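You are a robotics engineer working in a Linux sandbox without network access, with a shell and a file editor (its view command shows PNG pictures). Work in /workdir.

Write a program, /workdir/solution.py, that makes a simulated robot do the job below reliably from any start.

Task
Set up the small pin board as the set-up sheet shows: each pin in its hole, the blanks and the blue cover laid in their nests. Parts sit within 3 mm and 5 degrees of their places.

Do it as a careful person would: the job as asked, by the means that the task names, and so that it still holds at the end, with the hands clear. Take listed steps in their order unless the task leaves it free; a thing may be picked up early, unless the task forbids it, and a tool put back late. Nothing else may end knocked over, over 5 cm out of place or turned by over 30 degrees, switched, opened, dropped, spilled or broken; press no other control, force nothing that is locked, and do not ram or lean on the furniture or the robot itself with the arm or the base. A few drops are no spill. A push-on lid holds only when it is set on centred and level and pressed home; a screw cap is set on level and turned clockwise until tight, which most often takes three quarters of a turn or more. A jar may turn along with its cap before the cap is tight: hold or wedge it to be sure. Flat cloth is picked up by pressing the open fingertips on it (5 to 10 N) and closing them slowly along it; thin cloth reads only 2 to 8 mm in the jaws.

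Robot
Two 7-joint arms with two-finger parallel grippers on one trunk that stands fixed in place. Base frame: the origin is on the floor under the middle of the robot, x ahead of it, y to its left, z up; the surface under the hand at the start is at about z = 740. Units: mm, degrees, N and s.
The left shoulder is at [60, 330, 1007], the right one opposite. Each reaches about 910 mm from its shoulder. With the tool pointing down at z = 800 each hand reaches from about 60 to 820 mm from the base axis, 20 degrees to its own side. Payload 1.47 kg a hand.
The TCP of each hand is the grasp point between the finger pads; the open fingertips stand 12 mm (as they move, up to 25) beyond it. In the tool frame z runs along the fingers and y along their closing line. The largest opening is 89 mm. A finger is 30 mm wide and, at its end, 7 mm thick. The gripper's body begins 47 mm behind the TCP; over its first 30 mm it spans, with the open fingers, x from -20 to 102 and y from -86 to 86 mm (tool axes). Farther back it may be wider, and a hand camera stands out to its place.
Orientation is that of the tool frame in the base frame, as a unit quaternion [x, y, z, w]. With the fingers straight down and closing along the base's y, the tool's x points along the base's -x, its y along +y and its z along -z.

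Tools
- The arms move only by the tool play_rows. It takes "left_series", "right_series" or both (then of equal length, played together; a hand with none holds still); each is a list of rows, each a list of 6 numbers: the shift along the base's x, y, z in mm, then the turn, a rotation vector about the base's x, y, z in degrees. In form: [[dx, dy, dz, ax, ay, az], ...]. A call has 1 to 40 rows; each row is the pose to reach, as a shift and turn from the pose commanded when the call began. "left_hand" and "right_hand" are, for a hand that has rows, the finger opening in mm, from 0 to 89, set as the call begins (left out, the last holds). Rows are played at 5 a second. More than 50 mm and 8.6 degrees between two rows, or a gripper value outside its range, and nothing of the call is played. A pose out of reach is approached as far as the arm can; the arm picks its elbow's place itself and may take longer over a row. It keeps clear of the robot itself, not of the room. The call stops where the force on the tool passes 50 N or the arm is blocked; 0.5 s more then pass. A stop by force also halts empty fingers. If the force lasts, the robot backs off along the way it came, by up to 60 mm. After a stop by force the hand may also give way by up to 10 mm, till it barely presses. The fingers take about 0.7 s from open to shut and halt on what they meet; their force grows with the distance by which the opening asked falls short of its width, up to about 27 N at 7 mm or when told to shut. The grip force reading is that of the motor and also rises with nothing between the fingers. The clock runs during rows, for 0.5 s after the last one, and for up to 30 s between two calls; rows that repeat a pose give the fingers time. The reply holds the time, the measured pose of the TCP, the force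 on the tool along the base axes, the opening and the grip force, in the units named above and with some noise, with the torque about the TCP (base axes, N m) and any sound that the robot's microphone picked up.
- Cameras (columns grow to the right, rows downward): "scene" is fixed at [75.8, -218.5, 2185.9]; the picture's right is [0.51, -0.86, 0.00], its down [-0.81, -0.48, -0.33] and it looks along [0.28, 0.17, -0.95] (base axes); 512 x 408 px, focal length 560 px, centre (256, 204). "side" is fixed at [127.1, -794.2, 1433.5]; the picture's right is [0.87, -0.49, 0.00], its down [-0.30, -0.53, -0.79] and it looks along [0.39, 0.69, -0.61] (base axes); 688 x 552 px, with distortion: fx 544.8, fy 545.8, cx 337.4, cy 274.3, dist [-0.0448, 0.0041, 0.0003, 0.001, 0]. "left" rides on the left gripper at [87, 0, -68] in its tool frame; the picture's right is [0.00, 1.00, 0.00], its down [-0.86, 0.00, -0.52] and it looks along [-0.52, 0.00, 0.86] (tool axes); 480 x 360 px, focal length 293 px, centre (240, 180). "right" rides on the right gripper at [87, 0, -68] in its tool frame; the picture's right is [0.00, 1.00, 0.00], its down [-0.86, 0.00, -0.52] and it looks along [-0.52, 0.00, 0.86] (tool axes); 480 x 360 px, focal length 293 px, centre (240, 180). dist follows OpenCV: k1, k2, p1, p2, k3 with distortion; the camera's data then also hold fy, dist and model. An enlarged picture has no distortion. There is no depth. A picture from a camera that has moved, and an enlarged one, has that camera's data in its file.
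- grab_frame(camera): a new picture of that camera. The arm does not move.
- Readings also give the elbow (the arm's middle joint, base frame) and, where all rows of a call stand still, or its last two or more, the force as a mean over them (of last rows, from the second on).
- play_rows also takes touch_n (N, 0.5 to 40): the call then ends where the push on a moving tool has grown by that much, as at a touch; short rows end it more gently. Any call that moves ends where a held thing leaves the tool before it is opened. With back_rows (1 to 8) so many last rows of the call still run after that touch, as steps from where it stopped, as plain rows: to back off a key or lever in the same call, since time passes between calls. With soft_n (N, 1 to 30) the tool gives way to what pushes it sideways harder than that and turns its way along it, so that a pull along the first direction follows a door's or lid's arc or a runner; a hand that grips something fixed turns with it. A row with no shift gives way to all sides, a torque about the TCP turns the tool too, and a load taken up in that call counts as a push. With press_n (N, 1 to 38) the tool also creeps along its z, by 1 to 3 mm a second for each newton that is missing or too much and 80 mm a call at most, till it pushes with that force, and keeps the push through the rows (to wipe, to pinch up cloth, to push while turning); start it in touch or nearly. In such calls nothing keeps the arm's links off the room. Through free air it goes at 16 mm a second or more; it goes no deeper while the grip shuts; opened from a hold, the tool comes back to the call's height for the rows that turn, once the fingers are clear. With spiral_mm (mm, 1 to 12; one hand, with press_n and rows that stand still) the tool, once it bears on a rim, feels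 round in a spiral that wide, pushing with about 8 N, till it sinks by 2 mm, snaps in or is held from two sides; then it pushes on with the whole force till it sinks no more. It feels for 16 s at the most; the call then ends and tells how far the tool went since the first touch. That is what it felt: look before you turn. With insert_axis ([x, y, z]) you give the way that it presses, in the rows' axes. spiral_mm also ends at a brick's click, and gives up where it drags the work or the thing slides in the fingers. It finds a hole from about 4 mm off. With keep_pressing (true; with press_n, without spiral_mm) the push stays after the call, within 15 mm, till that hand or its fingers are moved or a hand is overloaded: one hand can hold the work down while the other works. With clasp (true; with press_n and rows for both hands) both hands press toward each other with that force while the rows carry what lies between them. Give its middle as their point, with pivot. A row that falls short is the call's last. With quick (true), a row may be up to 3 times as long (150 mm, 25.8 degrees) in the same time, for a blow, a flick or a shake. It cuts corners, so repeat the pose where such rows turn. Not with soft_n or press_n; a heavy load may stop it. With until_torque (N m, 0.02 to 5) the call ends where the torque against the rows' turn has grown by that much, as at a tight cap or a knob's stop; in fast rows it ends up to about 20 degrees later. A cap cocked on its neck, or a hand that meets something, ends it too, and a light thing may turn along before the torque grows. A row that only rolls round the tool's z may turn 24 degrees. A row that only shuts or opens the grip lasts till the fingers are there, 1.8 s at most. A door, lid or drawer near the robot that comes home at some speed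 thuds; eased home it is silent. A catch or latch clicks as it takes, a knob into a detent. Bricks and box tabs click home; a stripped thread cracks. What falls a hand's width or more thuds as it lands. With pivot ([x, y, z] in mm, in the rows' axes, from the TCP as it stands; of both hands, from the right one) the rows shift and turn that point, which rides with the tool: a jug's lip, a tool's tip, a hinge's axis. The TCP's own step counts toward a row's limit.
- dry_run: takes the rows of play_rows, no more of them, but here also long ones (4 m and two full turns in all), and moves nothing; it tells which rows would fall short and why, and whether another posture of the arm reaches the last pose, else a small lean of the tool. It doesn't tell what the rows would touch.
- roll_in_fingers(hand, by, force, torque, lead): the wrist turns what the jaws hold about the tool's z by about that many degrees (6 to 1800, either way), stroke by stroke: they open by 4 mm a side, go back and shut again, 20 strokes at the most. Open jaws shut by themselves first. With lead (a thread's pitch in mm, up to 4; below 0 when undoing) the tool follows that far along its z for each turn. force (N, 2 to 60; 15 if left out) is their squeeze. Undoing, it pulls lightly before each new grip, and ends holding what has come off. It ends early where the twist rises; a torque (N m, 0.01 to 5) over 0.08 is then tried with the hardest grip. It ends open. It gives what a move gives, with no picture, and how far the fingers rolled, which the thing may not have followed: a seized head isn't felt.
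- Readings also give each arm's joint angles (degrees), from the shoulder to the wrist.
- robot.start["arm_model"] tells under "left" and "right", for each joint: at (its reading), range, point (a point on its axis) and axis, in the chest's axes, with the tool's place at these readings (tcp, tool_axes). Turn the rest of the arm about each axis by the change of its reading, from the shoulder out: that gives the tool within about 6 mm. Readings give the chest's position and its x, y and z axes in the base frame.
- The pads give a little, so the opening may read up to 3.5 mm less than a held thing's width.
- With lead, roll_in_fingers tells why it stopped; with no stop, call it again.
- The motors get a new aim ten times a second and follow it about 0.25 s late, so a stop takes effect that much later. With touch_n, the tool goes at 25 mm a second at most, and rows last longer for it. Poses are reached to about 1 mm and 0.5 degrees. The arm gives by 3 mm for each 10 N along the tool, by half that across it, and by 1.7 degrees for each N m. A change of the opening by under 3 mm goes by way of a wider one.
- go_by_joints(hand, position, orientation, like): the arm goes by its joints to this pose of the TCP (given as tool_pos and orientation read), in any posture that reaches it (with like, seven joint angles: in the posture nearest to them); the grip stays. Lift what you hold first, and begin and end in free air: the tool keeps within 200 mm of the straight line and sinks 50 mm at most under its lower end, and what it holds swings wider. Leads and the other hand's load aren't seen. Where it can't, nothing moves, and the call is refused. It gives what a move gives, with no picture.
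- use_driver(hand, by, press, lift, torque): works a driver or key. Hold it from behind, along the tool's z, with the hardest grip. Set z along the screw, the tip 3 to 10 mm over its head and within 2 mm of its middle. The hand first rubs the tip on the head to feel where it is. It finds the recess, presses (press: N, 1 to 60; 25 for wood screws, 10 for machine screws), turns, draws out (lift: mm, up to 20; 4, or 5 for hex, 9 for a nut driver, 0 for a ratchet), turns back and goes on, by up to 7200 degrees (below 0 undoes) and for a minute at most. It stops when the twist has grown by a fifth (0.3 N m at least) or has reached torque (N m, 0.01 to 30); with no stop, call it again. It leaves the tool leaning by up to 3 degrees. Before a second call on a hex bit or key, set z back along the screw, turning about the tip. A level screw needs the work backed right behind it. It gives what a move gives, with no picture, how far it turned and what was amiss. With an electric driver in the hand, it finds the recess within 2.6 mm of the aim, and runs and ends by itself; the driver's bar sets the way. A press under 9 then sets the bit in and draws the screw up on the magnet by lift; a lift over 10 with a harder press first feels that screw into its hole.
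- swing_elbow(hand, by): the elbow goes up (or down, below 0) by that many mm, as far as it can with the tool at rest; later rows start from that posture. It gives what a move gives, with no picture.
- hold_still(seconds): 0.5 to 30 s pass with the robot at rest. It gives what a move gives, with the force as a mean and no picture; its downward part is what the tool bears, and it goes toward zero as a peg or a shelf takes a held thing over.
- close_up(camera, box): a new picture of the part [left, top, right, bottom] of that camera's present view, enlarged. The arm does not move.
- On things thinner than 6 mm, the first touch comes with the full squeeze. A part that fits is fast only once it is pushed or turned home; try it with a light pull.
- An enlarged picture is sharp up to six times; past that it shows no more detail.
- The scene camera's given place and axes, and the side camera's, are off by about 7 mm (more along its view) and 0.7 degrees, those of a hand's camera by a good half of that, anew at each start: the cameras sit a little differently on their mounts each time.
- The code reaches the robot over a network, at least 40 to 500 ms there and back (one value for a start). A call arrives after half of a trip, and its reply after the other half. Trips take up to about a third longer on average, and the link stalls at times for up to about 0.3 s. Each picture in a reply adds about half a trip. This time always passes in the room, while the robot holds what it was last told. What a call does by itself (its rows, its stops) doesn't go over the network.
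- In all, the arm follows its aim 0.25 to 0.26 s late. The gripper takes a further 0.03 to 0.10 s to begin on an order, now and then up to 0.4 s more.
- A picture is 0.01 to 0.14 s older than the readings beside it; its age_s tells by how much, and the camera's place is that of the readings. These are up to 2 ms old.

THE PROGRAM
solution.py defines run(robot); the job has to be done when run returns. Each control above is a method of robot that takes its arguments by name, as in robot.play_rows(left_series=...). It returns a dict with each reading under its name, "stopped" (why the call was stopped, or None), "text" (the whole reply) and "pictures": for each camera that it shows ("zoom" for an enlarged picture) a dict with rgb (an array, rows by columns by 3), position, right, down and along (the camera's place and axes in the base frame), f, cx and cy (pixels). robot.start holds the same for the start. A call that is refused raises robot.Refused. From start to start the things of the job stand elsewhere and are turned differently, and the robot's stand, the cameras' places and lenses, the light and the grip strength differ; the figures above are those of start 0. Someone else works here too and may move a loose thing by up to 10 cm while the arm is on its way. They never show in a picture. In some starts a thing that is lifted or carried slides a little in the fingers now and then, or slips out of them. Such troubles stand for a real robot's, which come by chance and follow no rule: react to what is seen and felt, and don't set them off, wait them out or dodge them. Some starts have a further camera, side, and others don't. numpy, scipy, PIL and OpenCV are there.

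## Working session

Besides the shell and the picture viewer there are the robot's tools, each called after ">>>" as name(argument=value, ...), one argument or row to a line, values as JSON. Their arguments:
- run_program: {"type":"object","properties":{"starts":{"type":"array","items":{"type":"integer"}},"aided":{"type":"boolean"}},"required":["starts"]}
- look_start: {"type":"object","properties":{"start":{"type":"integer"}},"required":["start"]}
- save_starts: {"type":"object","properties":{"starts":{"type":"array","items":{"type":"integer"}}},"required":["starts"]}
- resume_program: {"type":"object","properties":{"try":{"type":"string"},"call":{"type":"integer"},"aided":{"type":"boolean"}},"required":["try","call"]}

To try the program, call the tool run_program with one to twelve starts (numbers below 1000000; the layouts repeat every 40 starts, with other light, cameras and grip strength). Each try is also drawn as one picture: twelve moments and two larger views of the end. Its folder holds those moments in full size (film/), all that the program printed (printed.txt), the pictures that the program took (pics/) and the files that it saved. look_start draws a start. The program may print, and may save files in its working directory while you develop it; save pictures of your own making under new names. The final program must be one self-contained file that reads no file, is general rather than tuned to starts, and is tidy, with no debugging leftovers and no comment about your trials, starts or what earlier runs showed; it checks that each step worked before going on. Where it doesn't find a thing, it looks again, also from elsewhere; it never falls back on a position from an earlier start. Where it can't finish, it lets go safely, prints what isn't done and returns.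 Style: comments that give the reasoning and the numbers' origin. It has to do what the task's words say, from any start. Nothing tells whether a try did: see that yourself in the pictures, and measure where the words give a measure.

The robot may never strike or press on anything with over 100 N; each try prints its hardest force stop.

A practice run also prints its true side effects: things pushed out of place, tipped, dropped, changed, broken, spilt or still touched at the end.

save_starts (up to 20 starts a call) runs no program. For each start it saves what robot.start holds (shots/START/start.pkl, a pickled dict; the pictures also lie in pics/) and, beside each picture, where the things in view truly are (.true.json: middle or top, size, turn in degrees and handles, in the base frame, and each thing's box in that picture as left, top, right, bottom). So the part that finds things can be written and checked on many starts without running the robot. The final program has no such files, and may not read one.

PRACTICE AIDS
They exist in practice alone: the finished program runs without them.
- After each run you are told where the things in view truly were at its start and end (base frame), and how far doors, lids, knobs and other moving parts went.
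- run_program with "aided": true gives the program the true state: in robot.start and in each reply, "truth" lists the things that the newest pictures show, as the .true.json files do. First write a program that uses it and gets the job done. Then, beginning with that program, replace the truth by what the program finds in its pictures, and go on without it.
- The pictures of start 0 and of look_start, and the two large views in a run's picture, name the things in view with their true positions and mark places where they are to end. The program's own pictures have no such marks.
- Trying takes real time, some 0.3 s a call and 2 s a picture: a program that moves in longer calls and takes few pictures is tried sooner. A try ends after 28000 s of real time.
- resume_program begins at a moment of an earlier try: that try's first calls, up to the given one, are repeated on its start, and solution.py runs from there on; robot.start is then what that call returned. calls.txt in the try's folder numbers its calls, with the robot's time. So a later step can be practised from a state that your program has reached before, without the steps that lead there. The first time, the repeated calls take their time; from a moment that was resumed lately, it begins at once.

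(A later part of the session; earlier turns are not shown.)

>>> run_program(
  starts=[0,3,4,5,6,7,8,9,10,11,12,13],
  aided=true,
)

```text
start 0: the program ran to its end; ended at 1098 s after 548 calls; force stops 0; side effects: none; picture: runs/012_start0/film.png
truly, at the start (base frame, mm): nest pin middle [271.0, 190.0, 771.0], turned -67.0 degrees; nest pin middle [335.0, 78.0, 771.0], turned 125.0 degrees; nest pin middle [509.0, 329.0, 771.0], turned -116.0 degrees; nest pin middle [478.0, 410.0, 771.0], turned -98.0 degrees; nest pin middle [394.0, 146.0, 767.0], turned 12.0 degrees; nest pin middle [295.0, 70.0, 771.0], turned 46.0 degrees; nest pin middle [317.0, 397.0, 748.0], turned 0.0 degrees; nest pin middle [601.0, 394.0, 771.0], turned 75.0 degrees; nest pin middle [606.0, 200.0, 771.0], turned -119.0 degrees; nest pin middle [268.0, 242.0, 771.0], turned -102.0 degrees; nest pin middle [634.0, -7.0, 771.0], turned -42.0 degrees; strip blank middle [389.0, -435.0, 761.0], turned -72.0 degrees; strip blank middle [542.0, -387.0, 761.0], turned -72.0 degrees; notched blank middle [465.0, -411.0, 761.0], turned -72.0 degrees; notched blank middle [618.0, -362.0, 761.0], turned -72.0 degrees; pierced blank middle [572.0, 291.0, 761.0], turned -89.0 degrees
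truly, at the end (base frame, mm): nest pin middle [571.0, -178.0, 778.0], turned -66.0 degrees; nest pin middle [571.0, -114.0, 778.0], turned 124.0 degrees; nest pin middle [571.0, 14.0, 778.0], turned -116.0 degrees; nest pin middle [571.0, 78.0, 778.0], turned -92.0 degrees; nest pin middle [411.0, 110.0, 778.0], turned 87.0 degrees; nest pin middle [539.0, -82.0, 778.0], turned 45.0 degrees; nest pin middle [411.0, -178.0, 778.0], turned -100.0 degrees; nest pin middle [539.0, 110.0, 778.0], turned 75.0 degrees; nest pin middle [443.0, 78.0, 778.0], turned -155.0 degrees; nest pin middle [411.0, -82.0, 778.0], turned -108.0 degrees; nest pin middle [443.0, 14.0, 778.0], turned -34.0 degrees; strip blank middle [539.0, 41.0, 763.0], turned 90.0 degrees; strip blank middle [539.0, 41.0, 761.0], turned 90.0 degrees; notched blank middle [539.0, -143.0, 763.0], turned -90.0 degrees; notched blank middle [539.0, -143.0, 761.0], turned -90.0 degrees; pierced blank middle [412.0, -131.0, 761.0], turned -89.0 degrees
pin is not where it was
The board is set up.

start 3: the program ran to its end; ended at 799 s after 499 calls; force stops 0; side effects: none; picture: runs/012_start3/film.png
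truly, at the start (base frame, mm): nest pin middle [235.0, 87.0, 771.0], turned 101.0 degrees; nest pin middle [213.0, 38.0, 771.0], turned 2.0 degrees; nest pin middle [224.0, 189.0, 771.0], turned 134.0 degrees; nest pin middle [282.0, 456.0, 771.0], turned -117.0 degrees; nest pin middle [220.0, 305.0, 771.0], turned -54.0 degrees; nest pin middle [514.0, 231.0, 771.0], turned -48.0 degrees; nest pin middle [337.0, 494.0, 771.0], turned 14.0 degrees; nest pin middle [584.0, 110.0, 771.0], turned 155.0 degrees; nest pin middle [222.0, 448.0, 771.0], turned 97.0 degrees; nest pin middle [447.0, 220.0, 771.0], turned -111.0 degrees; nest pin middle [423.0, 265.0, 771.0], turned 12.0 degrees; strip blank middle [282.0, -348.0, 761.0], turned -84.0 degrees; strip blank middle [441.0, -330.0, 761.0], turned -84.0 degrees; notched blank middle [362.0, -339.0, 761.0], turned -84.0 degrees; notched blank middle [521.0, -322.0, 761.0], turned -84.0 degrees; pierced blank middle [564.0, 357.0, 761.0], turned -94.0 degrees
truly, at the end (base frame, mm): nest pin middle [150.0, 87.0, 54.0], turned 57.0 degrees; nest pin middle [489.0, -32.0, 778.0], turned 2.0 degrees; nest pin middle [521.0, -64.0, 778.0], turned 119.0 degrees; nest pin middle [521.0, 128.0, 778.0], turned -118.0 degrees; nest pin middle [521.0, -128.0, 778.0], turned -47.0 degrees; nest pin middle [361.0, 160.0, 778.0], turned -70.0 degrees; nest pin middle [489.0, 160.0, 778.0], turned 10.0 degrees; nest pin middle [393.0, 64.0, 778.0], turned 139.0 degrees; nest pin middle [521.0, 64.0, 778.0], turned 97.0 degrees; nest pin middle [361.0, -32.0, 778.0], turned -120.0 degrees; nest pin middle [393.0, 128.0, 778.0], turned -12.0 degrees; strip blank middle [282.0, -348.0, 761.0], turned -84.0 degrees; strip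 blank middle [441.0, -330.0, 761.0], turned -84.0 degrees; notched blank middle [362.0, -339.0, 761.0], turned -84.0 degrees; notched blank middle [521.0, -322.0, 761.0], turned -84.0 degrees; pierced blank middle [564.0, 357.0, 761.0], turned -94.0 degrees
pin slipped out of fingers
pin slipped out of fingers
pin is not where it was
pin is not where it was
pin is not where it was
no way found to place pin in J2
Not done: pin in J2, strip blank, second strip bla

start 4: the program ran to its end; ended at 1145 s after 713 calls; force stops 0; side effects: none; picture: runs/012_start4/film.png
truly, at the start (base frame, mm): nest pin middle [579.0, 266.0, 771.0], turned -88.0 degrees; nest pin middle [510.0, 356.0, 771.0], turned -155.0 degrees; nest pin middle [362.0, 348.0, 771.0], turned -139.0 degrees; nest pin middle [362.0, -195.0, 771.0], turned 24.0 degrees; nest pin middle [389.0, -15.0, 771.0], turned 56.0 degrees; nest pin middle [663.0, 192.0, 771.0], turned 170.0 degrees; nest pin middle [640.0, 263.0, 771.0], turned 58.0 degrees; nest pin middle [427.0, 315.0, 771.0], turned 85.0 degrees; nest pin middle [527.0, 125.0, 771.0], turned 99.0 degrees; nest pin middle [530.0, 312.0, 771.0], turned 138.0 degrees; nest pin middle [660.0, 13.0, 771.0], turned 3.0 degrees; strip blank middle [370.0, -399.0, 761.0], turned -108.0 degrees; strip blank middle [522.0, -448.0, 761.0], turned -108.0 degrees; notched blank middle [446.0, -423.0, 761.0], turned -108.0 degrees; notched blank middle [598.0, -473.0, 761.0], turned -108.0 degrees; pierced blank middle [593.0, 161.0, 761.0], turned -88.0 degrees
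truly, at the end (base frame, mm): nest pin middle [493.0, -22.0, 778.0], turned -124.0 degrees; nest pin middle [621.0, -22.0, 778.0], turned -153.0 degrees; nest pin middle [461.0, -182.0, 778.0], turned -174.0 degrees; nest pin middle [461.0, -278.0, 778.0], turned 173.0 degrees; nest pin middle [589.0, -182.0, 778.0], turned 51.0 degrees; nest pin middle [621.0, -86.0, 778.0], turned 125.0 degrees; nest pin middle [589.0, 10.0, 778.0], turned 48.0 degrees; nest pin middle [493.0, -86.0, 778.0], turned 84.0 degrees; nest pin middle [621.0, -214.0, 778.0], turned 107.0 degrees; nest pin middle [461.0, 10.0, 778.0], turned 129.0 degrees; nest pin middle [621.0, -278.0, 778.0], turned -3.0 degrees; strip blank middle [589.0, -58.0, 763.0], turned -90.0 degrees; strip blank middle [589.0, -58.0, 761.0], turned -91.0 degrees; notched blank middle [589.0, -243.0, 763.0], turned -90.0 degrees; notched blank middle [589.0, -242.0, 761.0], turned -90.0 degrees; pierced blank middle [592.0, 161.0, 761.0], turned -88.0 degrees
pin slipped out of fingers
pin slipped out of fingers
pin slipped out of fingers
left arm fell short
left arm fell short
left arm fell short
Not done: pierced blank, blue cover

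start 5: the program ran to its end; ended at 860 s after 538 calls; force stops 0; side effects: none; picture: runs/012_start5/film.png
truly, at the start (base frame, mm): nest pin middle [283.0, 414.0, 771.0], turned -167.0 degrees; nest pin middle [475.0, 179.0, 771.0], turned -26.0 degrees; nest pin middle [292.0, -43.0, 771.0], turned -21.0 degrees; nest pin middle [280.0, 136.0, 771.0], turned 18.0 degrees; nest pin middle [447.0, 409.0, 771.0], turned 169.0 degrees; nest pin middle [639.0, 119.0, 771.0], turned -123.0 degrees; nest pin middle [324.0, 142.0, 771.0], turned -93.0 degrees; nest pin middle [338.0, -14.0, 771.0], turned -48.0 degrees; nest pin middle [636.0, 160.0, 771.0], turned 4.0 degrees; nest pin middle [549.0, 156.0, 771.0], turned -42.0 degrees; nest pin middle [652.0, 287.0, 771.0], turned -7.0 degrees; strip blank middle [337.0, -402.0, 761.0], turned -98.0 degrees; strip blank middle [496.0, -425.0, 761.0], turned -98.0 degrees; notched blank middle [417.0, -413.0, 761.0], turned -98.0 degrees; notched blank middle [575.0, -436.0, 761.0], turned -98.0 degrees; pierced blank middle [566.0, 251.0, 761.0], turned -89.0 degrees
truly, at the end (base frame, mm): nest pin middle [411.0, -178.0, 778.0], turned -154.0 degrees; nest pin middle [443.0, 14.0, 778.0], turned -33.0 degrees; nest pin middle [539.0, -82.0, 778.0], turned -14.0 degrees; nest pin middle [571.0, -178.0, 778.0], turned 24.0 degrees; nest pin middle [571.0, 78.0, 778.0], turned 169.0 degrees; nest pin middle [411.0, 110.0, 778.0], turned -143.0 degrees; nest pin middle [411.0, -82.0, 778.0], turned -86.0 degrees; nest pin middle [571.0, -114.0, 778.0], turned -48.0 degrees; nest pin middle [571.0, 14.0, 778.0], turned -34.0 degrees; nest pin middle [443.0, 78.0, 778.0], turned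 -66.0 degrees; nest pin middle [539.0, 110.0, 778.0], turned -6.0 degrees; strip blank middle [539.0, 41.0, 763.0], turned -90.0 degrees; strip blank middle [539.0, 41.0, 761.0], turned -90.0 degrees; notched blank middle [539.0, -142.0, 763.0], turned -90.0 degrees; notched blank middle [539.0, -143.0, 761.0], turned -90.0 degrees; pierced blank middle [411.0, -130.0, 761.0], turned -90.0 degrees
pin is not where it was
The board is set up.

start 6: the program ran to its end; ended at 906 s after 573 calls; force stops 0; side effects: none; picture: runs/012_start6/film.png
truly, at the start (base frame, mm): nest pin middle [320.0, 49.0, 771.0], turned 90.0 degrees; nest pin middle [328.0, 247.0, 771.0], turned -56.0 degrees; nest pin middle [468.0, 390.0, 771.0], turned 169.0 degrees; nest pin middle [569.0, 315.0, 771.0], turned 67.0 degrees; nest pin middle [348.0, 375.0, 771.0], turned -50.0 degrees; nest pin middle [511.0, 372.0, 771.0], turned -172.0 degrees; nest pin middle [358.0, -23.0, 771.0], turned -144.0 degrees; nest pin middle [358.0, 76.0, 771.0], turned 166.0 degrees; nest pin middle [516.0, 307.0, 771.0], turned -3.0 degrees; nest pin middle [429.0, 28.0, 778.0], turned -143.0 degrees; nest pin middle [690.0, 90.0, 771.0], turned 45.0 degrees; strip blank middle [407.0, -422.0, 761.0], turned -107.0 degrees; strip blank middle [560.0, -467.0, 761.0], turned -107.0 degrees; notched blank middle [483.0, -444.0, 761.0], turned -107.0 degrees; notched blank middle [637.0, -490.0, 761.0], turned -107.0 degrees; pierced blank middle [637.0, 189.0, 761.0], turned -93.0 degrees
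truly, at the end (base frame, mm): nest pin middle [621.0, -164.0, 778.0], turned 83.0 degrees; nest pin middle [461.0, -228.0, 778.0], turned -61.0 degrees; nest pin middle [621.0, 28.0, 778.0], turned 174.0 degrees; nest pin middle [621.0, -36.0, 778.0], turned 63.0 degrees; nest pin middle [493.0, 28.0, 778.0], turned -74.0 degrees; nest pin middle [589.0, 60.0, 778.0], turned -171.0 degrees; nest pin middle [589.0, -132.0, 778.0], turned -150.0 degrees; nest pin middle [621.0, -228.0, 778.0], turned 168.0 degrees; nest pin middle [461.0, 60.0, 778.0], turned -26.0 degrees; nest pin middle [461.0, -132.0, 778.0], turned -136.0 degrees; nest pin middle [493.0, -36.0, 778.0], turned 38.0 degrees; strip blank middle [589.0, -8.0, 761.0], turned -90.0 degrees; strip blank middle [589.0, -8.0, 763.0], turned -90.0 degrees; notched blank middle [588.0, -193.0, 761.0], turned -90.0 degrees; notched blank middle [589.0, -192.0, 763.0], turned -90.0 degrees; pierced blank middle [461.0, -180.0, 761.0], turned -90.0 degrees
blue cover slipped out of fingers
The board is set up.

start 7: the program ran to its end; ended at 747 s after 486 calls; force stops 0; side effects: none; picture: runs/012_start7/film.png
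truly, at the start (base frame, mm): nest pin middle [610.0, 393.0, 771.0], turned -106.0 degrees; nest pin middle [337.0, 465.0, 771.0], turned 30.0 degrees; nest pin middle [214.0, 19.0, 771.0], turned 41.0 degrees; nest pin middle [616.0, 249.0, 771.0], turned 168.0 degrees; nest pin middle [424.0, 189.0, 771.0], turned -133.0 degrees; nest pin middle [229.0, 253.0, 771.0], turned -31.0 degrees; nest pin middle [599.0, 206.0, 771.0], turned 85.0 degrees; nest pin middle [244.0, 151.0, 771.0], turned 17.0 degrees; nest pin middle [359.0, 145.0, 767.0], turned 37.0 degrees; nest pin middle [460.0, 191.0, 771.0], turned 16.0 degrees; nest pin middle [261.0, 70.0, 771.0], turned -35.0 degrees; strip blank middle [311.0, -414.0, 761.0], turned -83.0 degrees; strip blank middle [470.0, -393.0, 761.0], turned -83.0 degrees; notched blank middle [390.0, -403.0, 761.0], turned -83.0 degrees; notched blank middle [549.0, -382.0, 761.0], turned -83.0 degrees; pierced blank middle [530.0, 270.0, 761.0], turned -90.0 degrees
truly, at the end (base frame, mm): nest pin middle [489.0, 110.0, 778.0], turned -100.0 degrees; nest pin middle [521.0, 78.0, 778.0], turned 33.0 degrees; nest pin middle [489.0, -82.0, 778.0], turned 36.0 degrees; nest pin middle [521.0, 14.0, 778.0], turned 166.0 degrees; nest pin middle [361.0, -178.0, 778.0], turned -128.0 degrees; nest pin middle [361.0, -82.0, 778.0], turned -38.0 degrees; nest pin middle [393.0, 78.0, 778.0], turned 34.0 degrees; nest pin middle [521.0, -178.0, 778.0], turned 16.0 degrees; nest pin middle [361.0, 110.0, 778.0], turned 78.0 degrees; nest pin middle [393.0, 14.0, 778.0], turned 21.0 degrees; nest pin middle [521.0, -114.0, 778.0], turned -35.0 degrees; strip blank middle [489.0, 41.0, 763.0], turned 89.0 degrees; strip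 blank middle [489.0, 41.0, 761.0], turned 90.0 degrees; notched blank middle [489.0, -143.0, 763.0], turned -90.0 degrees; notched blank middle [489.0, -143.0, 761.0], turned -90.0 degrees; pierced blank middle [361.0, -131.0, 761.0], turned -90.0 degrees
The board is set up.

start 8: the program ran to its end; ended at 824 s after 481 calls; force stops 0; side effects: none; picture: runs/012_start8/film.png
truly, at the start (base frame, mm): nest pin middle [266.0, -90.0, 771.0], turned 141.0 degrees; nest pin middle [312.0, 26.0, 771.0], turned 3.0 degrees; nest pin middle [437.0, 428.0, 771.0], turned -130.0 degrees; nest pin middle [637.0, -42.0, 771.0], turned 45.0 degrees; nest pin middle [270.0, 298.0, 771.0], turned 111.0 degrees; nest pin middle [353.0, 377.0, 771.0], turned -1.0 degrees; nest pin middle [544.0, 337.0, 771.0], turned -45.0 degrees; nest pin middle [496.0, 117.0, 771.0], turned -177.0 degrees; nest pin middle [483.0, 301.0, 771.0], turned 109.0 degrees; nest pin middle [615.0, 60.0, 771.0], turned 143.0 degrees; nest pin middle [315.0, 69.0, 771.0], turned -88.0 degrees; strip blank middle [374.0, -383.0, 761.0], turned -104.0 degrees; strip blank middle [529.0, -422.0, 761.0], turned -104.0 degrees; notched blank middle [452.0, -403.0, 761.0], turned -104.0 degrees; notched blank middle [607.0, -442.0, 761.0], turned -104.0 degrees; pierced blank middle [575.0, 244.0, 761.0], turned -80.0 degrees
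truly, at the end (base frame, mm): nest pin middle [539.0, -132.0, 778.0], turned 135.0 degrees; nest pin middle [571.0, -164.0, 778.0], turned -19.0 degrees; nest pin middle [539.0, 60.0, 778.0], turned -129.0 degrees; nest pin middle [411.0, -228.0, 778.0], turned 50.0 degrees; nest pin middle [443.0, -36.0, 778.0], turned 104.0 degrees; nest pin middle [571.0, -36.0, 778.0], turned -10.0 degrees; nest pin middle [571.0, 28.0, 778.0], turned -45.0 degrees; nest pin middle [411.0, -132.0, 778.0], turned -172.0 degrees; nest pin middle [411.0, 60.0, 778.0], turned 101.0 degrees; nest pin middle [443.0, 28.0, 778.0], turned 107.0 degrees; nest pin middle [571.0, -228.0, 778.0], turned -81.0 degrees; strip blank middle [538.0, -8.0, 761.0], turned -90.0 degrees; strip blank middle [539.0, -8.0, 763.0], turned -91.0 degrees; notched blank middle [539.0, -193.0, 761.0], turned -90.0 degrees; notched blank middle [539.0, -192.0, 763.0], turned -90.0 degrees; pierced blank middle [411.0, -180.0, 761.0], turned -90.0 degrees
The board is set up.

start 9: the program ran to its end; ended at 877 s after 577 calls; force stops 0; side effects: none; picture: runs/012_start9/film.png
truly, at the start (base frame, mm): nest pin middle [220.0, -89.0, 771.0], turned -38.0 degrees; nest pin middle [268.0, 132.0, 771.0], turned 38.0 degrees; nest pin middle [583.0, 191.0, 771.0], turned 170.0 degrees; nest pin middle [224.0, 264.0, 748.0], turned -99.0 degrees; nest pin middle [225.0, 327.0, 771.0], turned -147.0 degrees; nest pin middle [361.0, 46.0, 778.0], turned 24.0 degrees; nest pin middle [543.0, 361.0, 771.0], turned -41.0 degrees; nest pin middle [259.0, -222.0, 771.0], turned 139.0 degrees; nest pin middle [402.0, 431.0, 771.0], turned 176.0 degrees; nest pin middle [486.0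, 375.0, 771.0], turned 109.0 degrees; nest pin middle [433.0, 182.0, 748.0], turned 88.0 degrees; strip blank middle [247.0, -340.0, 761.0], turned -98.0 degrees; strip blank middle [405.0, -362.0, 761.0], turned -98.0 degrees; notched blank middle [326.0, -351.0, 761.0], turned -98.0 degrees; notched blank middle [485.0, -373.0, 761.0], turned -98.0 degrees; pierced blank middle [514.0, 258.0, 761.0], turned -87.0 degrees
truly, at the end (base frame, mm): nest pin middle [521.0, -114.0, 778.0], turned -38.0 degrees; nest pin middle [393.0, 14.0, 778.0], turned 38.0 degrees; nest pin middle [361.0, 110.0, 778.0], turned 146.0 degrees; nest pin middle [361.0, -178.0, 778.0], turned -108.0 degrees; nest pin middle [393.0, 78.0, 778.0], turned -156.0 degrees; nest pin middle [521.0, -178.0, 778.0], turned 23.0 degrees; nest pin middle [489.0, 110.0, 778.0], turned -34.0 degrees; nest pin middle [489.0, -82.0, 778.0], turned 133.0 degrees; nest pin middle [521.0, 78.0, 778.0], turned 170.0 degrees; nest pin middle [521.0, 14.0, 778.0], turned 103.0 degrees; nest pin middle [361.0, -82.0, 778.0], turned 33.0 degrees; strip blank middle [489.0, 41.0, 763.0], turned -91.0 degrees; strip blank middle [489.0, 42.0, 761.0], turned -90.0 degrees; notched blank middle [489.0, -143.0, 763.0], turned -90.0 degrees; notched blank middle [489.0, -142.0, 761.0], turned -90.0 degrees; pierced blank middle [361.0, -130.0, 761.0], turned -90.0 degrees
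pin is not where it was
The board is set up.

start 10: the program ran to its end; ended at 1223 s after 706 calls; force stops 0; side effects: none; picture: runs/012_start10/film.png
truly, at the start (base frame, mm): nest pin middle [360.0, -47.0, 771.0], turned -128.0 degrees; nest pin middle [346.0, -88.0, 771.0], turned 65.0 degrees; nest pin middle [337.0, 9.0, 771.0], turned -71.0 degrees; nest pin middle [561.0, 106.0, 771.0], turned -116.0 degrees; nest pin middle [319.0, 95.0, 771.0], turned 55.0 degrees; nest pin middle [314.0, 306.0, 771.0], turned -175.0 degrees; nest pin middle [358.0, -146.0, 771.0], turned -145.0 degrees; nest pin middle [418.0, 352.0, 771.0], turned 130.0 degrees; nest pin middle [683.0, 36.0, 748.0], turned 114.0 degrees; nest pin middle [630.0, 105.0, 771.0], turned -138.0 degrees; nest pin middle [399.0, 52.0, 771.0], turned 122.0 degrees; strip blank middle [355.0, -405.0, 761.0], turned -93.0 degrees; strip blank middle [514.0, -414.0, 761.0], turned -93.0 degrees; notched blank middle [434.0, -410.0, 761.0], turned -93.0 degrees; notched blank middle [594.0, -418.0, 761.0], turned -93.0 degrees; pierced blank middle [642.0, 205.0, 761.0], turned -75.0 degrees
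truly, at the end (base frame, mm): nest pin middle [621.0, -278.0, 778.0], turned -128.0 degrees; nest pin middle [621.0, -214.0, 778.0], turned 65.0 degrees; nest pin middle [461.0, -182.0, 778.0], turned -71.0 degrees; nest pin middle [461.0, 10.0, 778.0], turned -117.0 degrees; nest pin middle [493.0, -86.0, 778.0], turned 58.0 degrees; nest pin middle [621.0, -86.0, 778.0], turned 179.0 degrees; nest pin middle [589.0, -182.0, 778.0], turned -150.0 degrees; nest pin middle [589.0, 10.0, 778.0], turned 130.0 degrees; nest pin middle [461.0, -278.0, 778.0], turned 123.0 degrees; nest pin middle [621.0, -22.0, 778.0], turned -138.0 degrees; nest pin middle [493.0, -22.0, 778.0], turned 123.0 degrees; strip blank middle [589.0, -58.0, 763.0], turned -90.0 degrees; strip blank middle [589.0, -58.0, 761.0], turned -90.0 degrees; notched blank middle [589.0, -243.0, 763.0], turned -90.0 degrees; notched blank middle [589.0, -242.0, 761.0], turned -90.0 degrees; pierced blank middle [643.0, 203.0, 761.0], turned -75.0 degrees
no way found to place pin in J2
no way found to place pin in J2
no way found to place pin in J2
left arm fell short
left arm fell short
left arm fell short
Not done: pierced blank, blue cover

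start 11: the program ran to its end; ended at 824 s after 523 calls; force stops 0; side effects: none; picture: runs/012_start11/film.png
truly, at the start (base frame, mm): nest pin middle [269.0, 141.0, 771.0], turned 174.0 degrees; nest pin middle [315.0, 81.0, 748.0], turned 88.0 degrees; nest pin middle [296.0, -14.0, 771.0], turned -148.0 degrees; nest pin middle [613.0, 196.0, 771.0], turned 68.0 degrees; nest pin middle [472.0, 185.0, 771.0], turned 78.0 degrees; nest pin middle [485.0, 479.0, 771.0], turned -136.0 degrees; nest pin middle [363.0, 424.0, 771.0], turned -76.0 degrees; nest pin middle [640.0, 107.0, 771.0], turned 12.0 degrees; nest pin middle [324.0, 446.0, 771.0], turned -61.0 degrees; nest pin middle [634.0, 281.0, 771.0], turned 155.0 degrees; nest pin middle [333.0, 17.0, 771.0], turned -90.0 degrees; strip blank middle [312.0, -403.0, 761.0], turned -78.0 degrees; strip blank middle [468.0, -370.0, 761.0], turned -78.0 degrees; notched blank middle [390.0, -386.0, 761.0], turned -78.0 degrees; notched blank middle [547.0, -353.0, 761.0], turned -78.0 degrees; pierced blank middle [575.0, 294.0, 761.0], turned -94.0 degrees
truly, at the end (base frame, mm): nest pin middle [571.0, -178.0, 778.0], turned 172.0 degrees; nest pin middle [411.0, -178.0, 778.0], turned 49.0 degrees; nest pin middle [539.0, -82.0, 778.0], turned -146.0 degrees; nest pin middle [443.0, 78.0, 778.0], turned 57.0 degrees; nest pin middle [411.0, -82.0, 778.0], turned 84.0 degrees; nest pin middle [539.0, 110.0, 778.0], turned -136.0 degrees; nest pin middle [411.0, 110.0, 778.0], turned -91.0 degrees; nest pin middle [443.0, 14.0, 778.0], turned 15.0 degrees; nest pin middle [571.0, 14.0, 778.0], turned -55.0 degrees; nest pin middle [571.0, 78.0, 778.0], turned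 155.0 degrees; nest pin middle [571.0, -114.0, 778.0], turned -92.0 degrees; strip blank middle [539.0, 41.0, 763.0], turned 90.0 degrees; strip blank middle [539.0, 42.0, 761.0], turned 90.0 degrees; notched blank middle [539.0, -142.0, 763.0], turned -90.0 degrees; notched blank middle [539.0, -143.0, 761.0], turned -90.0 degrees; pierced blank middle [411.0, -131.0, 761.0], turned -90.0 degrees
The board is set up.

start 12: the program ran to its end; ended at 978 s after 562 calls; force stops 0; side effects: none; picture: runs/012_start12/film.png
truly, at the start (base frame, mm): nest pin middle [394.0, 84.0, 771.0], turned 136.0 degrees; nest pin middle [543.0, 46.0, 778.0], turned -151.0 degrees; nest pin middle [565.0, 340.0, 771.0], turned 8.0 degrees; nest pin middle [392.0, -124.0, 771.0], turned 161.0 degrees; nest pin middle [436.0, 390.0, 771.0], turned -159.0 degrees; nest pin middle [517.0, 155.0, 771.0], turned 119.0 degrees; nest pin middle [415.0, -38.0, 771.0], turned 145.0 degrees; nest pin middle [369.0, 172.0, 771.0], turned 177.0 degrees; nest pin middle [598.0, 379.0, 771.0], turned -124.0 degrees; nest pin middle [435.0, 24.0, 771.0], turned 28.0 degrees; nest pin middle [737.0, 132.0, 771.0], turned -7.0 degrees; strip blank middle [403.0, -415.0, 761.0], turned -74.0 degrees; strip blank middle [556.0, -370.0, 761.0], turned -74.0 degrees; notched blank middle [479.0, -393.0, 761.0], turned -74.0 degrees; notched blank middle [633.0, -348.0, 761.0], turned -74.0 degrees; pierced blank middle [679.0, 303.0, 761.0], turned -88.0 degrees
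truly, at the end (base frame, mm): nest pin middle [671.0, -178.0, 778.0], turned 142.0 degrees; nest pin middle [543.0, 78.0, 778.0], turned -145.0 degrees; nest pin middle [671.0, 78.0, 778.0], turned 9.0 degrees; nest pin middle [639.0, -82.0, 778.0], turned 167.0 degrees; nest pin middle [511.0, 110.0, 778.0], turned -158.0 degrees; nest pin middle [543.0, 14.0, 778.0], turned 104.0 degrees; nest pin middle [671.0, -114.0, 778.0], turned 138.0 degrees; nest pin middle [511.0, -82.0, 778.0], turned 168.0 degrees; nest pin middle [639.0, 110.0, 778.0], turned -123.0 degrees; nest pin middle [511.0, -178.0, 778.0], turned -66.0 degrees; nest pin middle [671.0, 14.0, 778.0], turned -12.0 degrees; strip blank middle [639.0, 41.0, 763.0], turned 90.0 degrees; strip blank middle [639.0, 42.0, 761.0], turned 89.0 degrees; notched blank middle [639.0, -142.0, 763.0], turned -90.0 degrees; notched blank middle [639.0, -143.0, 761.0], turned -90.0 degrees; pierced blank middle [511.0, -131.0, 761.0], turned -90.0 degrees
pin slipped out of fingers
pin is not where it was
The board is set up.

start 13: the program ran to its end; ended at 855 s after 513 calls; force stops 0; side effects: none; picture: runs/012_start13/film.png
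truly, at the start (base frame, mm): nest pin middle [522.0, 72.0, 748.0], turned -179.0 degrees; nest pin middle [540.0, 82.0, 771.0], turned -160.0 degrees; nest pin middle [368.0, 319.0, 771.0], turned -21.0 degrees; nest pin middle [495.0, 129.0, 771.0], turned 168.0 degrees; nest pin middle [459.0, 316.0, 771.0], turned 4.0 degrees; nest pin middle [293.0, -155.0, 771.0], turned -90.0 degrees; nest pin middle [372.0, 365.0, 771.0], turned 36.0 degrees; nest pin middle [514.0, 327.0, 771.0], turned 27.0 degrees; nest pin middle [641.0, 65.0, 771.0], turned -150.0 degrees; nest pin middle [324.0, 372.0, 771.0], turned -132.0 degrees; nest pin middle [302.0, -205.0, 771.0], turned 0.0 degrees; strip blank middle [346.0, -457.0, 761.0], turned -96.0 degrees; strip blank middle [505.0, -474.0, 761.0], turned -96.0 degrees; notched blank middle [425.0, -465.0, 761.0], turned -96.0 degrees; notched blank middle [584.0, -483.0, 761.0], turned -96.0 degrees; pierced blank middle [599.0, 161.0, 761.0], turned -94.0 degrees
truly, at the end (base frame, mm): nest pin middle [411.0, -278.0, 778.0], turned 78.0 degrees; nest pin middle [411.0, -182.0, 778.0], turned -165.0 degrees; nest pin middle [443.0, -22.0, 778.0], turned -42.0 degrees; nest pin middle [571.0, -278.0, 778.0], turned 174.0 degrees; nest pin middle [571.0, -86.0, 778.0], turned 11.0 degrees; nest pin middle [571.0, -214.0, 778.0], turned -85.0 degrees; nest pin middle [571.0, -22.0, 778.0], turned 30.0 degrees; nest pin middle [539.0, 10.0, 778.0], turned 28.0 degrees; nest pin middle [443.0, -86.0, 778.0], turned -155.0 degrees; nest pin middle [411.0, 10.0, 778.0], turned -162.0 degrees; nest pin middle [539.0, -182.0, 778.0], turned -7.0 degrees; strip blank middle [538.0, -58.0, 763.0], turned -90.0 degrees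; strip blank middle [538.0, -58.0, 761.0], turned -90.0 degrees; notched blank middle [538.0, -242.0, 763.0], turned -89.0 degrees; notched blank middle [538.0, -242.0, 761.0], turned -90.0 degrees; pierced blank middle [412.0, -230.0, 761.0], turned -90.0 degrees
left arm fell short
The board is set up.
```

```bash
cd /workdir; grep -n -B14 "PRINT Looking again: the left arm" runs/012_start4/log.txt | grep -v "FAIL in" | sed -E 's/ +/ /g' | cut -c1-200 | head -34; echo; grep -n -B6 "PRINT Looking again: the left arm" runs/012_start1[03]/log.txt -h | grep -v "FAIL in" | sed -E 's/ +/ /g' | cut -c1-200
```

```text
428-763 . l 3 {'touch_n': 6} [ 436.8 -278.2 831.6] op 16.2 F [-0.8 0.6 -1.5] J [ 74. 51. -4. 79. -74. 56. 121.] el 1151 
429-763 held v 106 m 0.86 slid [-0.8 -0.1 1. ] [ 0.3 -0.2 0.5] err [ 0.2 -0.3 -0.8] tilt 0/0
430-764 . l 2 {} [ 437.4 -277.3 815. ] op 16.2 F [-0.6 -0.5 -0.1] J [ 74. 53. -4. 79. -74. 55. 122.] el 1145 
431-765 . l 2 {} [ 437.4 -278.7 815.5] op 16.2 F [-0.9 0.7 -0.5] J [ 74. 53. -4. 78. -74. 56. 122.] el 1140 
432-767 . l 2 {} [ 437.3 -277.8 815.7] op 16.2 F [ 0.7 0.1 -0.2] J [ 74. 53. -4. 79. -75. 55. 123.] el 1144 
433-769 . l 9 {'press_n': 8} [ 437.7 -278.4 795.3] op 16.2 F [-2.7 1.8 7.9] J [ 74. 56. -5. 78. -75. 55. 125.] el 1128 
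434-771 . l 3 {'left_hand': 26.0} [ 437.6 -278.4 795.4] op 25.5 F [ 0. -0.1 -0.6] J [ 74. 56. -5. 78. -75. 55. 125.] el 1130 
435-773 . l 5 {} [ 438.6 -276.8 845.4] op 25.5 F [-0.7 -1. -0.5] J [ 74. 49. -4. 80. -74. 56. 121.] el 1158 
436-774 . l 2 {} [ 437.6 -278.5 855.6] op 25.5 F [0.2 0.1 0.9] J [ 74. 49. -4. 80. -74. 57. 120.] el 1162 
437-776 . l 3 {'left_hand': 80.0} [ 437.7 -278.5 855.6] op 79.7 F [-0.2 -0.5 0.7] J [ 74. 49. -4. 80. -74. 57. 120.] el 1162 
438-776 inspect v 107 pin [ 461.7 -278.5 777.5] tilt 0 yaw -0 m 0.62 moved [ 0.8 -0.5 0. ] err [ 0.7 -0.5 -0.5] tilt 0/0
439-778 . l 2 {} [ 437.7 -278.5 855.6] op 79.7 F [ 0.2 -0.5 -0.1] J [ 74. 49. -4. 80. -74. 57. 120.] el 1162 
440-779 . l 8 {} [ 418.9 -250.4 874.8] op 79.7 F [-0.3 0.8 0.8] J [ 75. 41. -4. 90. -75. 57. 123.] el 1194 
442:779 PRINT Looking again: the left arm fell short
--
591-1017 . l 2 {} [592.9 160. 777.7] op 66.0 F [ 0.2 -0.6 -0.1] J [ 31. 32. -15. 107. 12. 42. -78.] el 1225 
592-1019 . l 2 {} [592.6 159.9 777.4] op 66.0 F [-0.8 1. 0. ] J [ 31. 33. -15. 107. 12. 42. -78.] el 1225 
593-1020 . l 2 {} [592.6 161.3 777.2] op 66.0 F [0.7 0.6 0. ] J [ 31. 32. -15. 107. 12. 42. -78.] el 1225 
594-1021 . l 3 {'left_hand': 0.0} [592.7 161.7 777.2] op 48.1 F [0.2 0.9 0.3] J [ 31. 32. -14. 107. 12. 42. -78.] el 1228 
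595-1023 . l 6 {} [591.4 161.8 844.1] op 48.1 F [-0.3 -0.2 -1.4] J [ 34. 26. -18. 106. 10. 50. -77.] el 1250 
596-1028 . l 24 {} [ 538.4 -205.6 849.4] op 48.1 F [-0.1 0.1 -0.7] J [ 50. 71. -8. 24. 7. 85. -43.] el 1052 
597-1032 . l 19 {} [597.3 164.4 847.4] op 48.1 F [-0.2 0.1 0.6] J [ 34. 26. -19. 104. 11. 51. -78.] el 1249 
598-1034 . l 2 {'touch_n': 6} [591.6 163. 833.1] op 48.1 F [-0.9 0. -0.3] J [ 34. 27. -19. 106. 11. 49. -78.] el 1245 
599-1035 . l 3 {'touch_n': 6} [592.8 161.9 807.9] op 48.1 F [-0.2 0.3 -0.9] J [ 33. 29. -18. 107. 13. 46. -79.] el 1235 
600-1037 . l 3 {'touch_n': 6} [592.5 160.2 789.8] op 48.1 F [ 0. -0.1 0.2] J [ 33. 31. -17. 107. 13. 44. -79.] el 1232 
601-1038 . l 2 {} [592.6 162.3 789.8] op 48.1 F [ 0.6 0.2 -0.5] J [ 33. 31. -17. 107. 13. 44. -79.] el 1232 
602-1043 . l 20 {'press_n': 2} [592.3 161.6 777.4] op 48.1 F [ 0.1 -0.1 1.4] J [ 32. 32. -16. 107. 13. 42. -79.] el 1229 
605:1043 PRINT Looking again: the left arm fell short
--
635-1109 . l 2 {'left_hand': 66.0} [591.6 161.5 844.3] op 66.2 F [ 0.2 -0.3 -0.5] J [ 31. 25. -14. 106. 8. 50. -75.] el 1254 
636-1111 . l 3 {'touch_n': 6} [591.8 161.6 821. ] op 66.2 F [ 0.1 0.6 -0.4] J [ 30. 28. -14. 106. 9. 48. -76.] el 1242 
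637-1112 . l 3 {'touch_n': 6} [592.1 161.4 797.7] op 66.2 F [-0.2 0. -0.2] J [ 30. 30. -13. 107. 9. 44. -76.] el 1235 
638-1114 . l 3 {'touch_n': 6} [592.4 160.8 777.4] op 66.2 F [-0.2 -0.8 1. ] J [ 29. 32. -12. 107. 10. 42. -77.] el 1225 
639-1116 . l 3 {'left_hand': 0.0} [592.1 160.8 777.1] op 48.1 F [-0.8 0. 0.3] J [ 29. 32. -12. 107. 10. 42. -77.] el 1225 

546-1021 . l 2 {'touch_n': 6} [641.8 204.3 834. ] op 48.0 F [ 0.4 -0.4 -0.6] J [ 21. 32. -11. 95. 7. 53. -68.] el 1223 
547-1023 . l 3 {'touch_n': 6} [641.9 203.9 811.4] op 48.0 F [ 0.2 -0.4 -0.3] J [ 21. 35. -10. 96. 7. 50. -67.] el 1219 
548-1024 . l 3 {'touch_n': 6} [641.6 203.8 789.5] op 48.0 F [-0.3 1. -0.8] J [ 20. 37. -10. 97. 8. 47. -68.] el 1213 
549-1029 . l 20 {'press_n': 2} [641.6 203.6 777.5] op 48.0 F [-0.2 0.1 3.3] J [ 20. 38. -10. 97. 8. 46. -68.] el 1206 
552:1029 PRINT Looking again: the left arm fell short
--
591-1115 . l 3 {'touch_n': 6} [642.1 204.1 811.3] op 47.9 F [ 0.5 0. -1.1] J [ 20. 35. -10. 96. 7. 50. -68.] el 1220 
592-1116 . l 3 {'touch_n': 6} [641.7 203.1 790. ] op 47.9 F [-0.7 0. -0.5] J [ 20. 37. -9. 96. 7. 48. -68.] el 1213 
593-1118 . l 2 {} [641.8 203.4 790.1] op 47.9 F [-0.4 0.4 -0.7] J [ 20. 37. -9. 96. 7. 48. -68.] el 1213 
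594-1122 . l 20 {'press_n': 2} [641.7 204.2 778.1] op 47.9 F [ 0. -0.1 2.2] J [ 20. 38. -9. 97. 8. 46. -68.] el 1207 
597:1122 PRINT Looking again: the left arm fell short
--
635-1205 . l 2 {'touch_n': 6} [642.3 203.4 832.5] op 47.6 F [ 0.2 -0.5 -1.4] J [-34. 53. 64. 92. -51. 68. -34.] el 1164 
636-1207 . l 3 {'touch_n': 6} [643.6 203.8 811.1] op 47.6 F [-0.1 -0.5 -0.6] J [-33. 55. 62. 92. -53. 66. -33.] el 1156 
637-1208 . l 3 {'touch_n': 6} [642.9 202.9 789.7] op 48.1 F [-0.6 -0.1 0.3] J [-32. 56. 60. 93. -54. 64. -33.] el 1148 
638-1213 . l 20 {'press_n': 2} [642.9 202.8 777.5] op 48.1 F [0.4 0.5 1.7] J [-31. 57. 59. 93. -54. 63. -32.] el 1142 
641:1213 PRINT Looking again: the left arm fell short
--
291-520 . l 2 {} [ 389. -278.4 860. ] op 25.7 F [-0.1 0. -0.7] J [ 83. 44. -15. 83. -44. 49. -78.] el 1185 
292-522 . l 3 {'left_hand': 80.0} [ 388.5 -278.6 860.3] op 79.7 F [-0.1 0.7 1.1] J [ 83. 44. -15. 83. -44. 48. -78.] el 1186 
293-522 inspect v 56 pin [ 412.1 -278.4 777.5] tilt 0 yaw -0 m 0.67 moved [ 1. -0.3 0. ] err [ 1.1 -0.4 -0.5] tilt 0/0
294-524 . l 2 {} [ 388.5 -278.6 860.2] op 79.7 F [-0.8 0.5 0. ] J [ 83. 44. -15. 83. -44. 48. -78.] el 1186 
295-526 . l 7 {} [ 377.3 -256.7 874.8] op 79.7 F [-0.6 -0.3 0.2] J [ 84. 38. -15. 91. -46. 48. -76.] el 1211 
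297:526 PRINT Looking again: the left arm fell short
```

```bash
cd /workdir && grep -B7 "PRINT Looking again: the .* slipped" runs/012_start*/log.txt -h | grep -v "FAIL in" | sed -E 's/ J \[[^]]*\] el [0-9]+//; s/ +/ /g' | cut -c1-150
```

```text
299 . r 3 {'touch_n': 6} [435. 23.9 825.1] op 33.7 F [ 1.1 0.6 -0.2] 
301 . r 3 {'touch_n': 6} [434.8 23.6 802.3] op 33.7 F [-0.6 -0.7 0.1] 
303 . r 3 {'right_hand': 0.0} [435. 24.1 802.5] op 15.7 F [0.6 0.1 0.2] 
305 . r 7 {} [434.2 23.5 890.4] op 15.9 F [-0.1 0.2 -1.8] 
308 . r 16 {} [ 646.8 -156.8 891.8] op 0.0 F [ 0.4 -0.1 0.1] stopped in row 15 (right hand): the held thing left the tool; the commanded pose is now t
308 PRINT Looking again: the pin slipped out of the fingers
--
122 . l 2 {'left_hand': 34.0} [336.5 493.3 845.1] op 33.5 F [-0.5 -0.8 -0.3] 
124 . l 3 {'touch_n': 6} [337.1 493.4 824.5] op 33.5 F [ 0.7 -1.3 0. ] 
126 . l 3 {'touch_n': 6} [337.1 493.3 803. ] op 33.5 F [ 0.7 -0.2 -0.5] 
127 . l 3 {'left_hand': 0.0} [336.9 493.3 803. ] op 15.9 F [ 0.6 0. -1. ] 
129 . l 7 {} [337.4 494.1 891.2] op 0.0 F [-0.1 -0.8 -0.2] 
129 PRINT Looking again: the pin slipped out of the fingers
--
316 . r 3 {'touch_n': 6} [235. 87.2 824.5] op 34.2 F [ 0. -0.2 -0.3] 
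317 . r 3 {'touch_n': 6} [234.6 87.1 802.6] op 34.2 F [ 0.3 -0.5 0.1] 
318 . r 3 {'right_hand': 0.0} [234.5 87.2 802.7] op 15.7 F [-0.3 0.8 -0.5] 
320 . r 7 {} [235.2 86.4 891.7] op 15.7 F [ 0.5 0.4 -0.8] 
323 . r 16 {} [371.2 13.9 892. ] op 0.0 F [ 0.6 -0.6 0.2] stopped in row 9 (right hand): the held thing left the tool; the commanded pose is now the
323 PRINT Looking again: the pin slipped out of the fingers
--
204 . l 3 {'touch_n': 6} [662.3 197.3 825.6] op 33.6 F [0. 0.4 1.5] 
206 . l 3 {'touch_n': 6} [663.1 196.4 803.6] op 33.6 F [-0.4 0.1 0.2] 
207 . l 2 {} [660.9 196.3 800.8] op 33.6 F [0. 0.1 0.2] 
208 . l 3 {'left_hand': 0.0} [660.9 196.3 800.8] op 15.6 F [-0.1 0.8 -0.7] 
211 . l 7 {} [661.1 196.2 885.3] op 0.0 F [0.3 0.3 0.7] stopped in row 7 (left hand): the held thing left the tool; the commanded pose is now the 
211 PRINT Looking again: the pin slipped out of the fingers
--
318 . r 3 {'touch_n': 6} [ 361.4 -195.3 824.6] op 34.0 F [ 0.8 -0.1 -0.4] 
319 . r 3 {'touch_n': 6} [ 361. -194.6 803.1] op 34.0 F [ 0. 0.8 -0.8] 
321 . r 3 {'right_hand': 0.0} [ 361. -194.6 803.1] op 16.0 F [0.5 0.2 0.4] 
323 . r 7 {} [ 362.1 -195.1 890.8] op 16.0 F [0. 0. 0.5] 
325 . r 13 {} [ 452.8 -190.6 890.8] op 0.0 F [0.6 0. 0.5] stopped in row 7 (right hand): the held thing left the tool; the commanded pose is now the
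325 PRINT Looking again: the pin slipped out of the fingers
--
632 . l 2 {'left_hand': 34.0} [361.7 347.1 843.4] op 33.9 F [ 0.5 -0.7 -1. ] 
634 . l 3 {'touch_n': 6} [359.9 347.2 825.7] op 33.9 F [-0.8 -0.1 -0.2] 
636 . l 3 {'touch_n': 6} [361.5 348. 803.5] op 33.9 F [-0.9 -0.4 0.4] 
637 . l 3 {'left_hand': 0.0} [361.5 347.9 803.6] op 16.1 F [ 0.1 0.3 -0.8] 
639 . l 7 {} [362.4 349.1 891.2] op 0.0 F [-0.4 -0.1 -0.6] 
639 PRINT Looking again: the pin slipped out of the fingers
--
780 . l 3 {'touch_n': 6} [548.4 217.8 765.1] op 65.6 F [ 1.2 -0.6 0.1] 
781 . l 2 {} [548.5 215.5 765.4] op 65.6 F [-0.1 0.4 0.5] 
782 . l 3 {'left_hand': 0.0} [548.6 215.5 765.4] op 47.9 F [0.3 0. 0. ] 
784 . l 7 {} [549.5 214.4 851.7] op 47.9 F [ 0.5 0.5 -0.8] 
787 . l 15 {} [539.2 50.3 857.3] op 0.3 F [-0.2 -1.4 -0.1] stopped in row 9 (left hand): the held thing left the tool; the commanded pose is now the 
787 PRINT Looking again: the blue cover slipped out of the fingers
```

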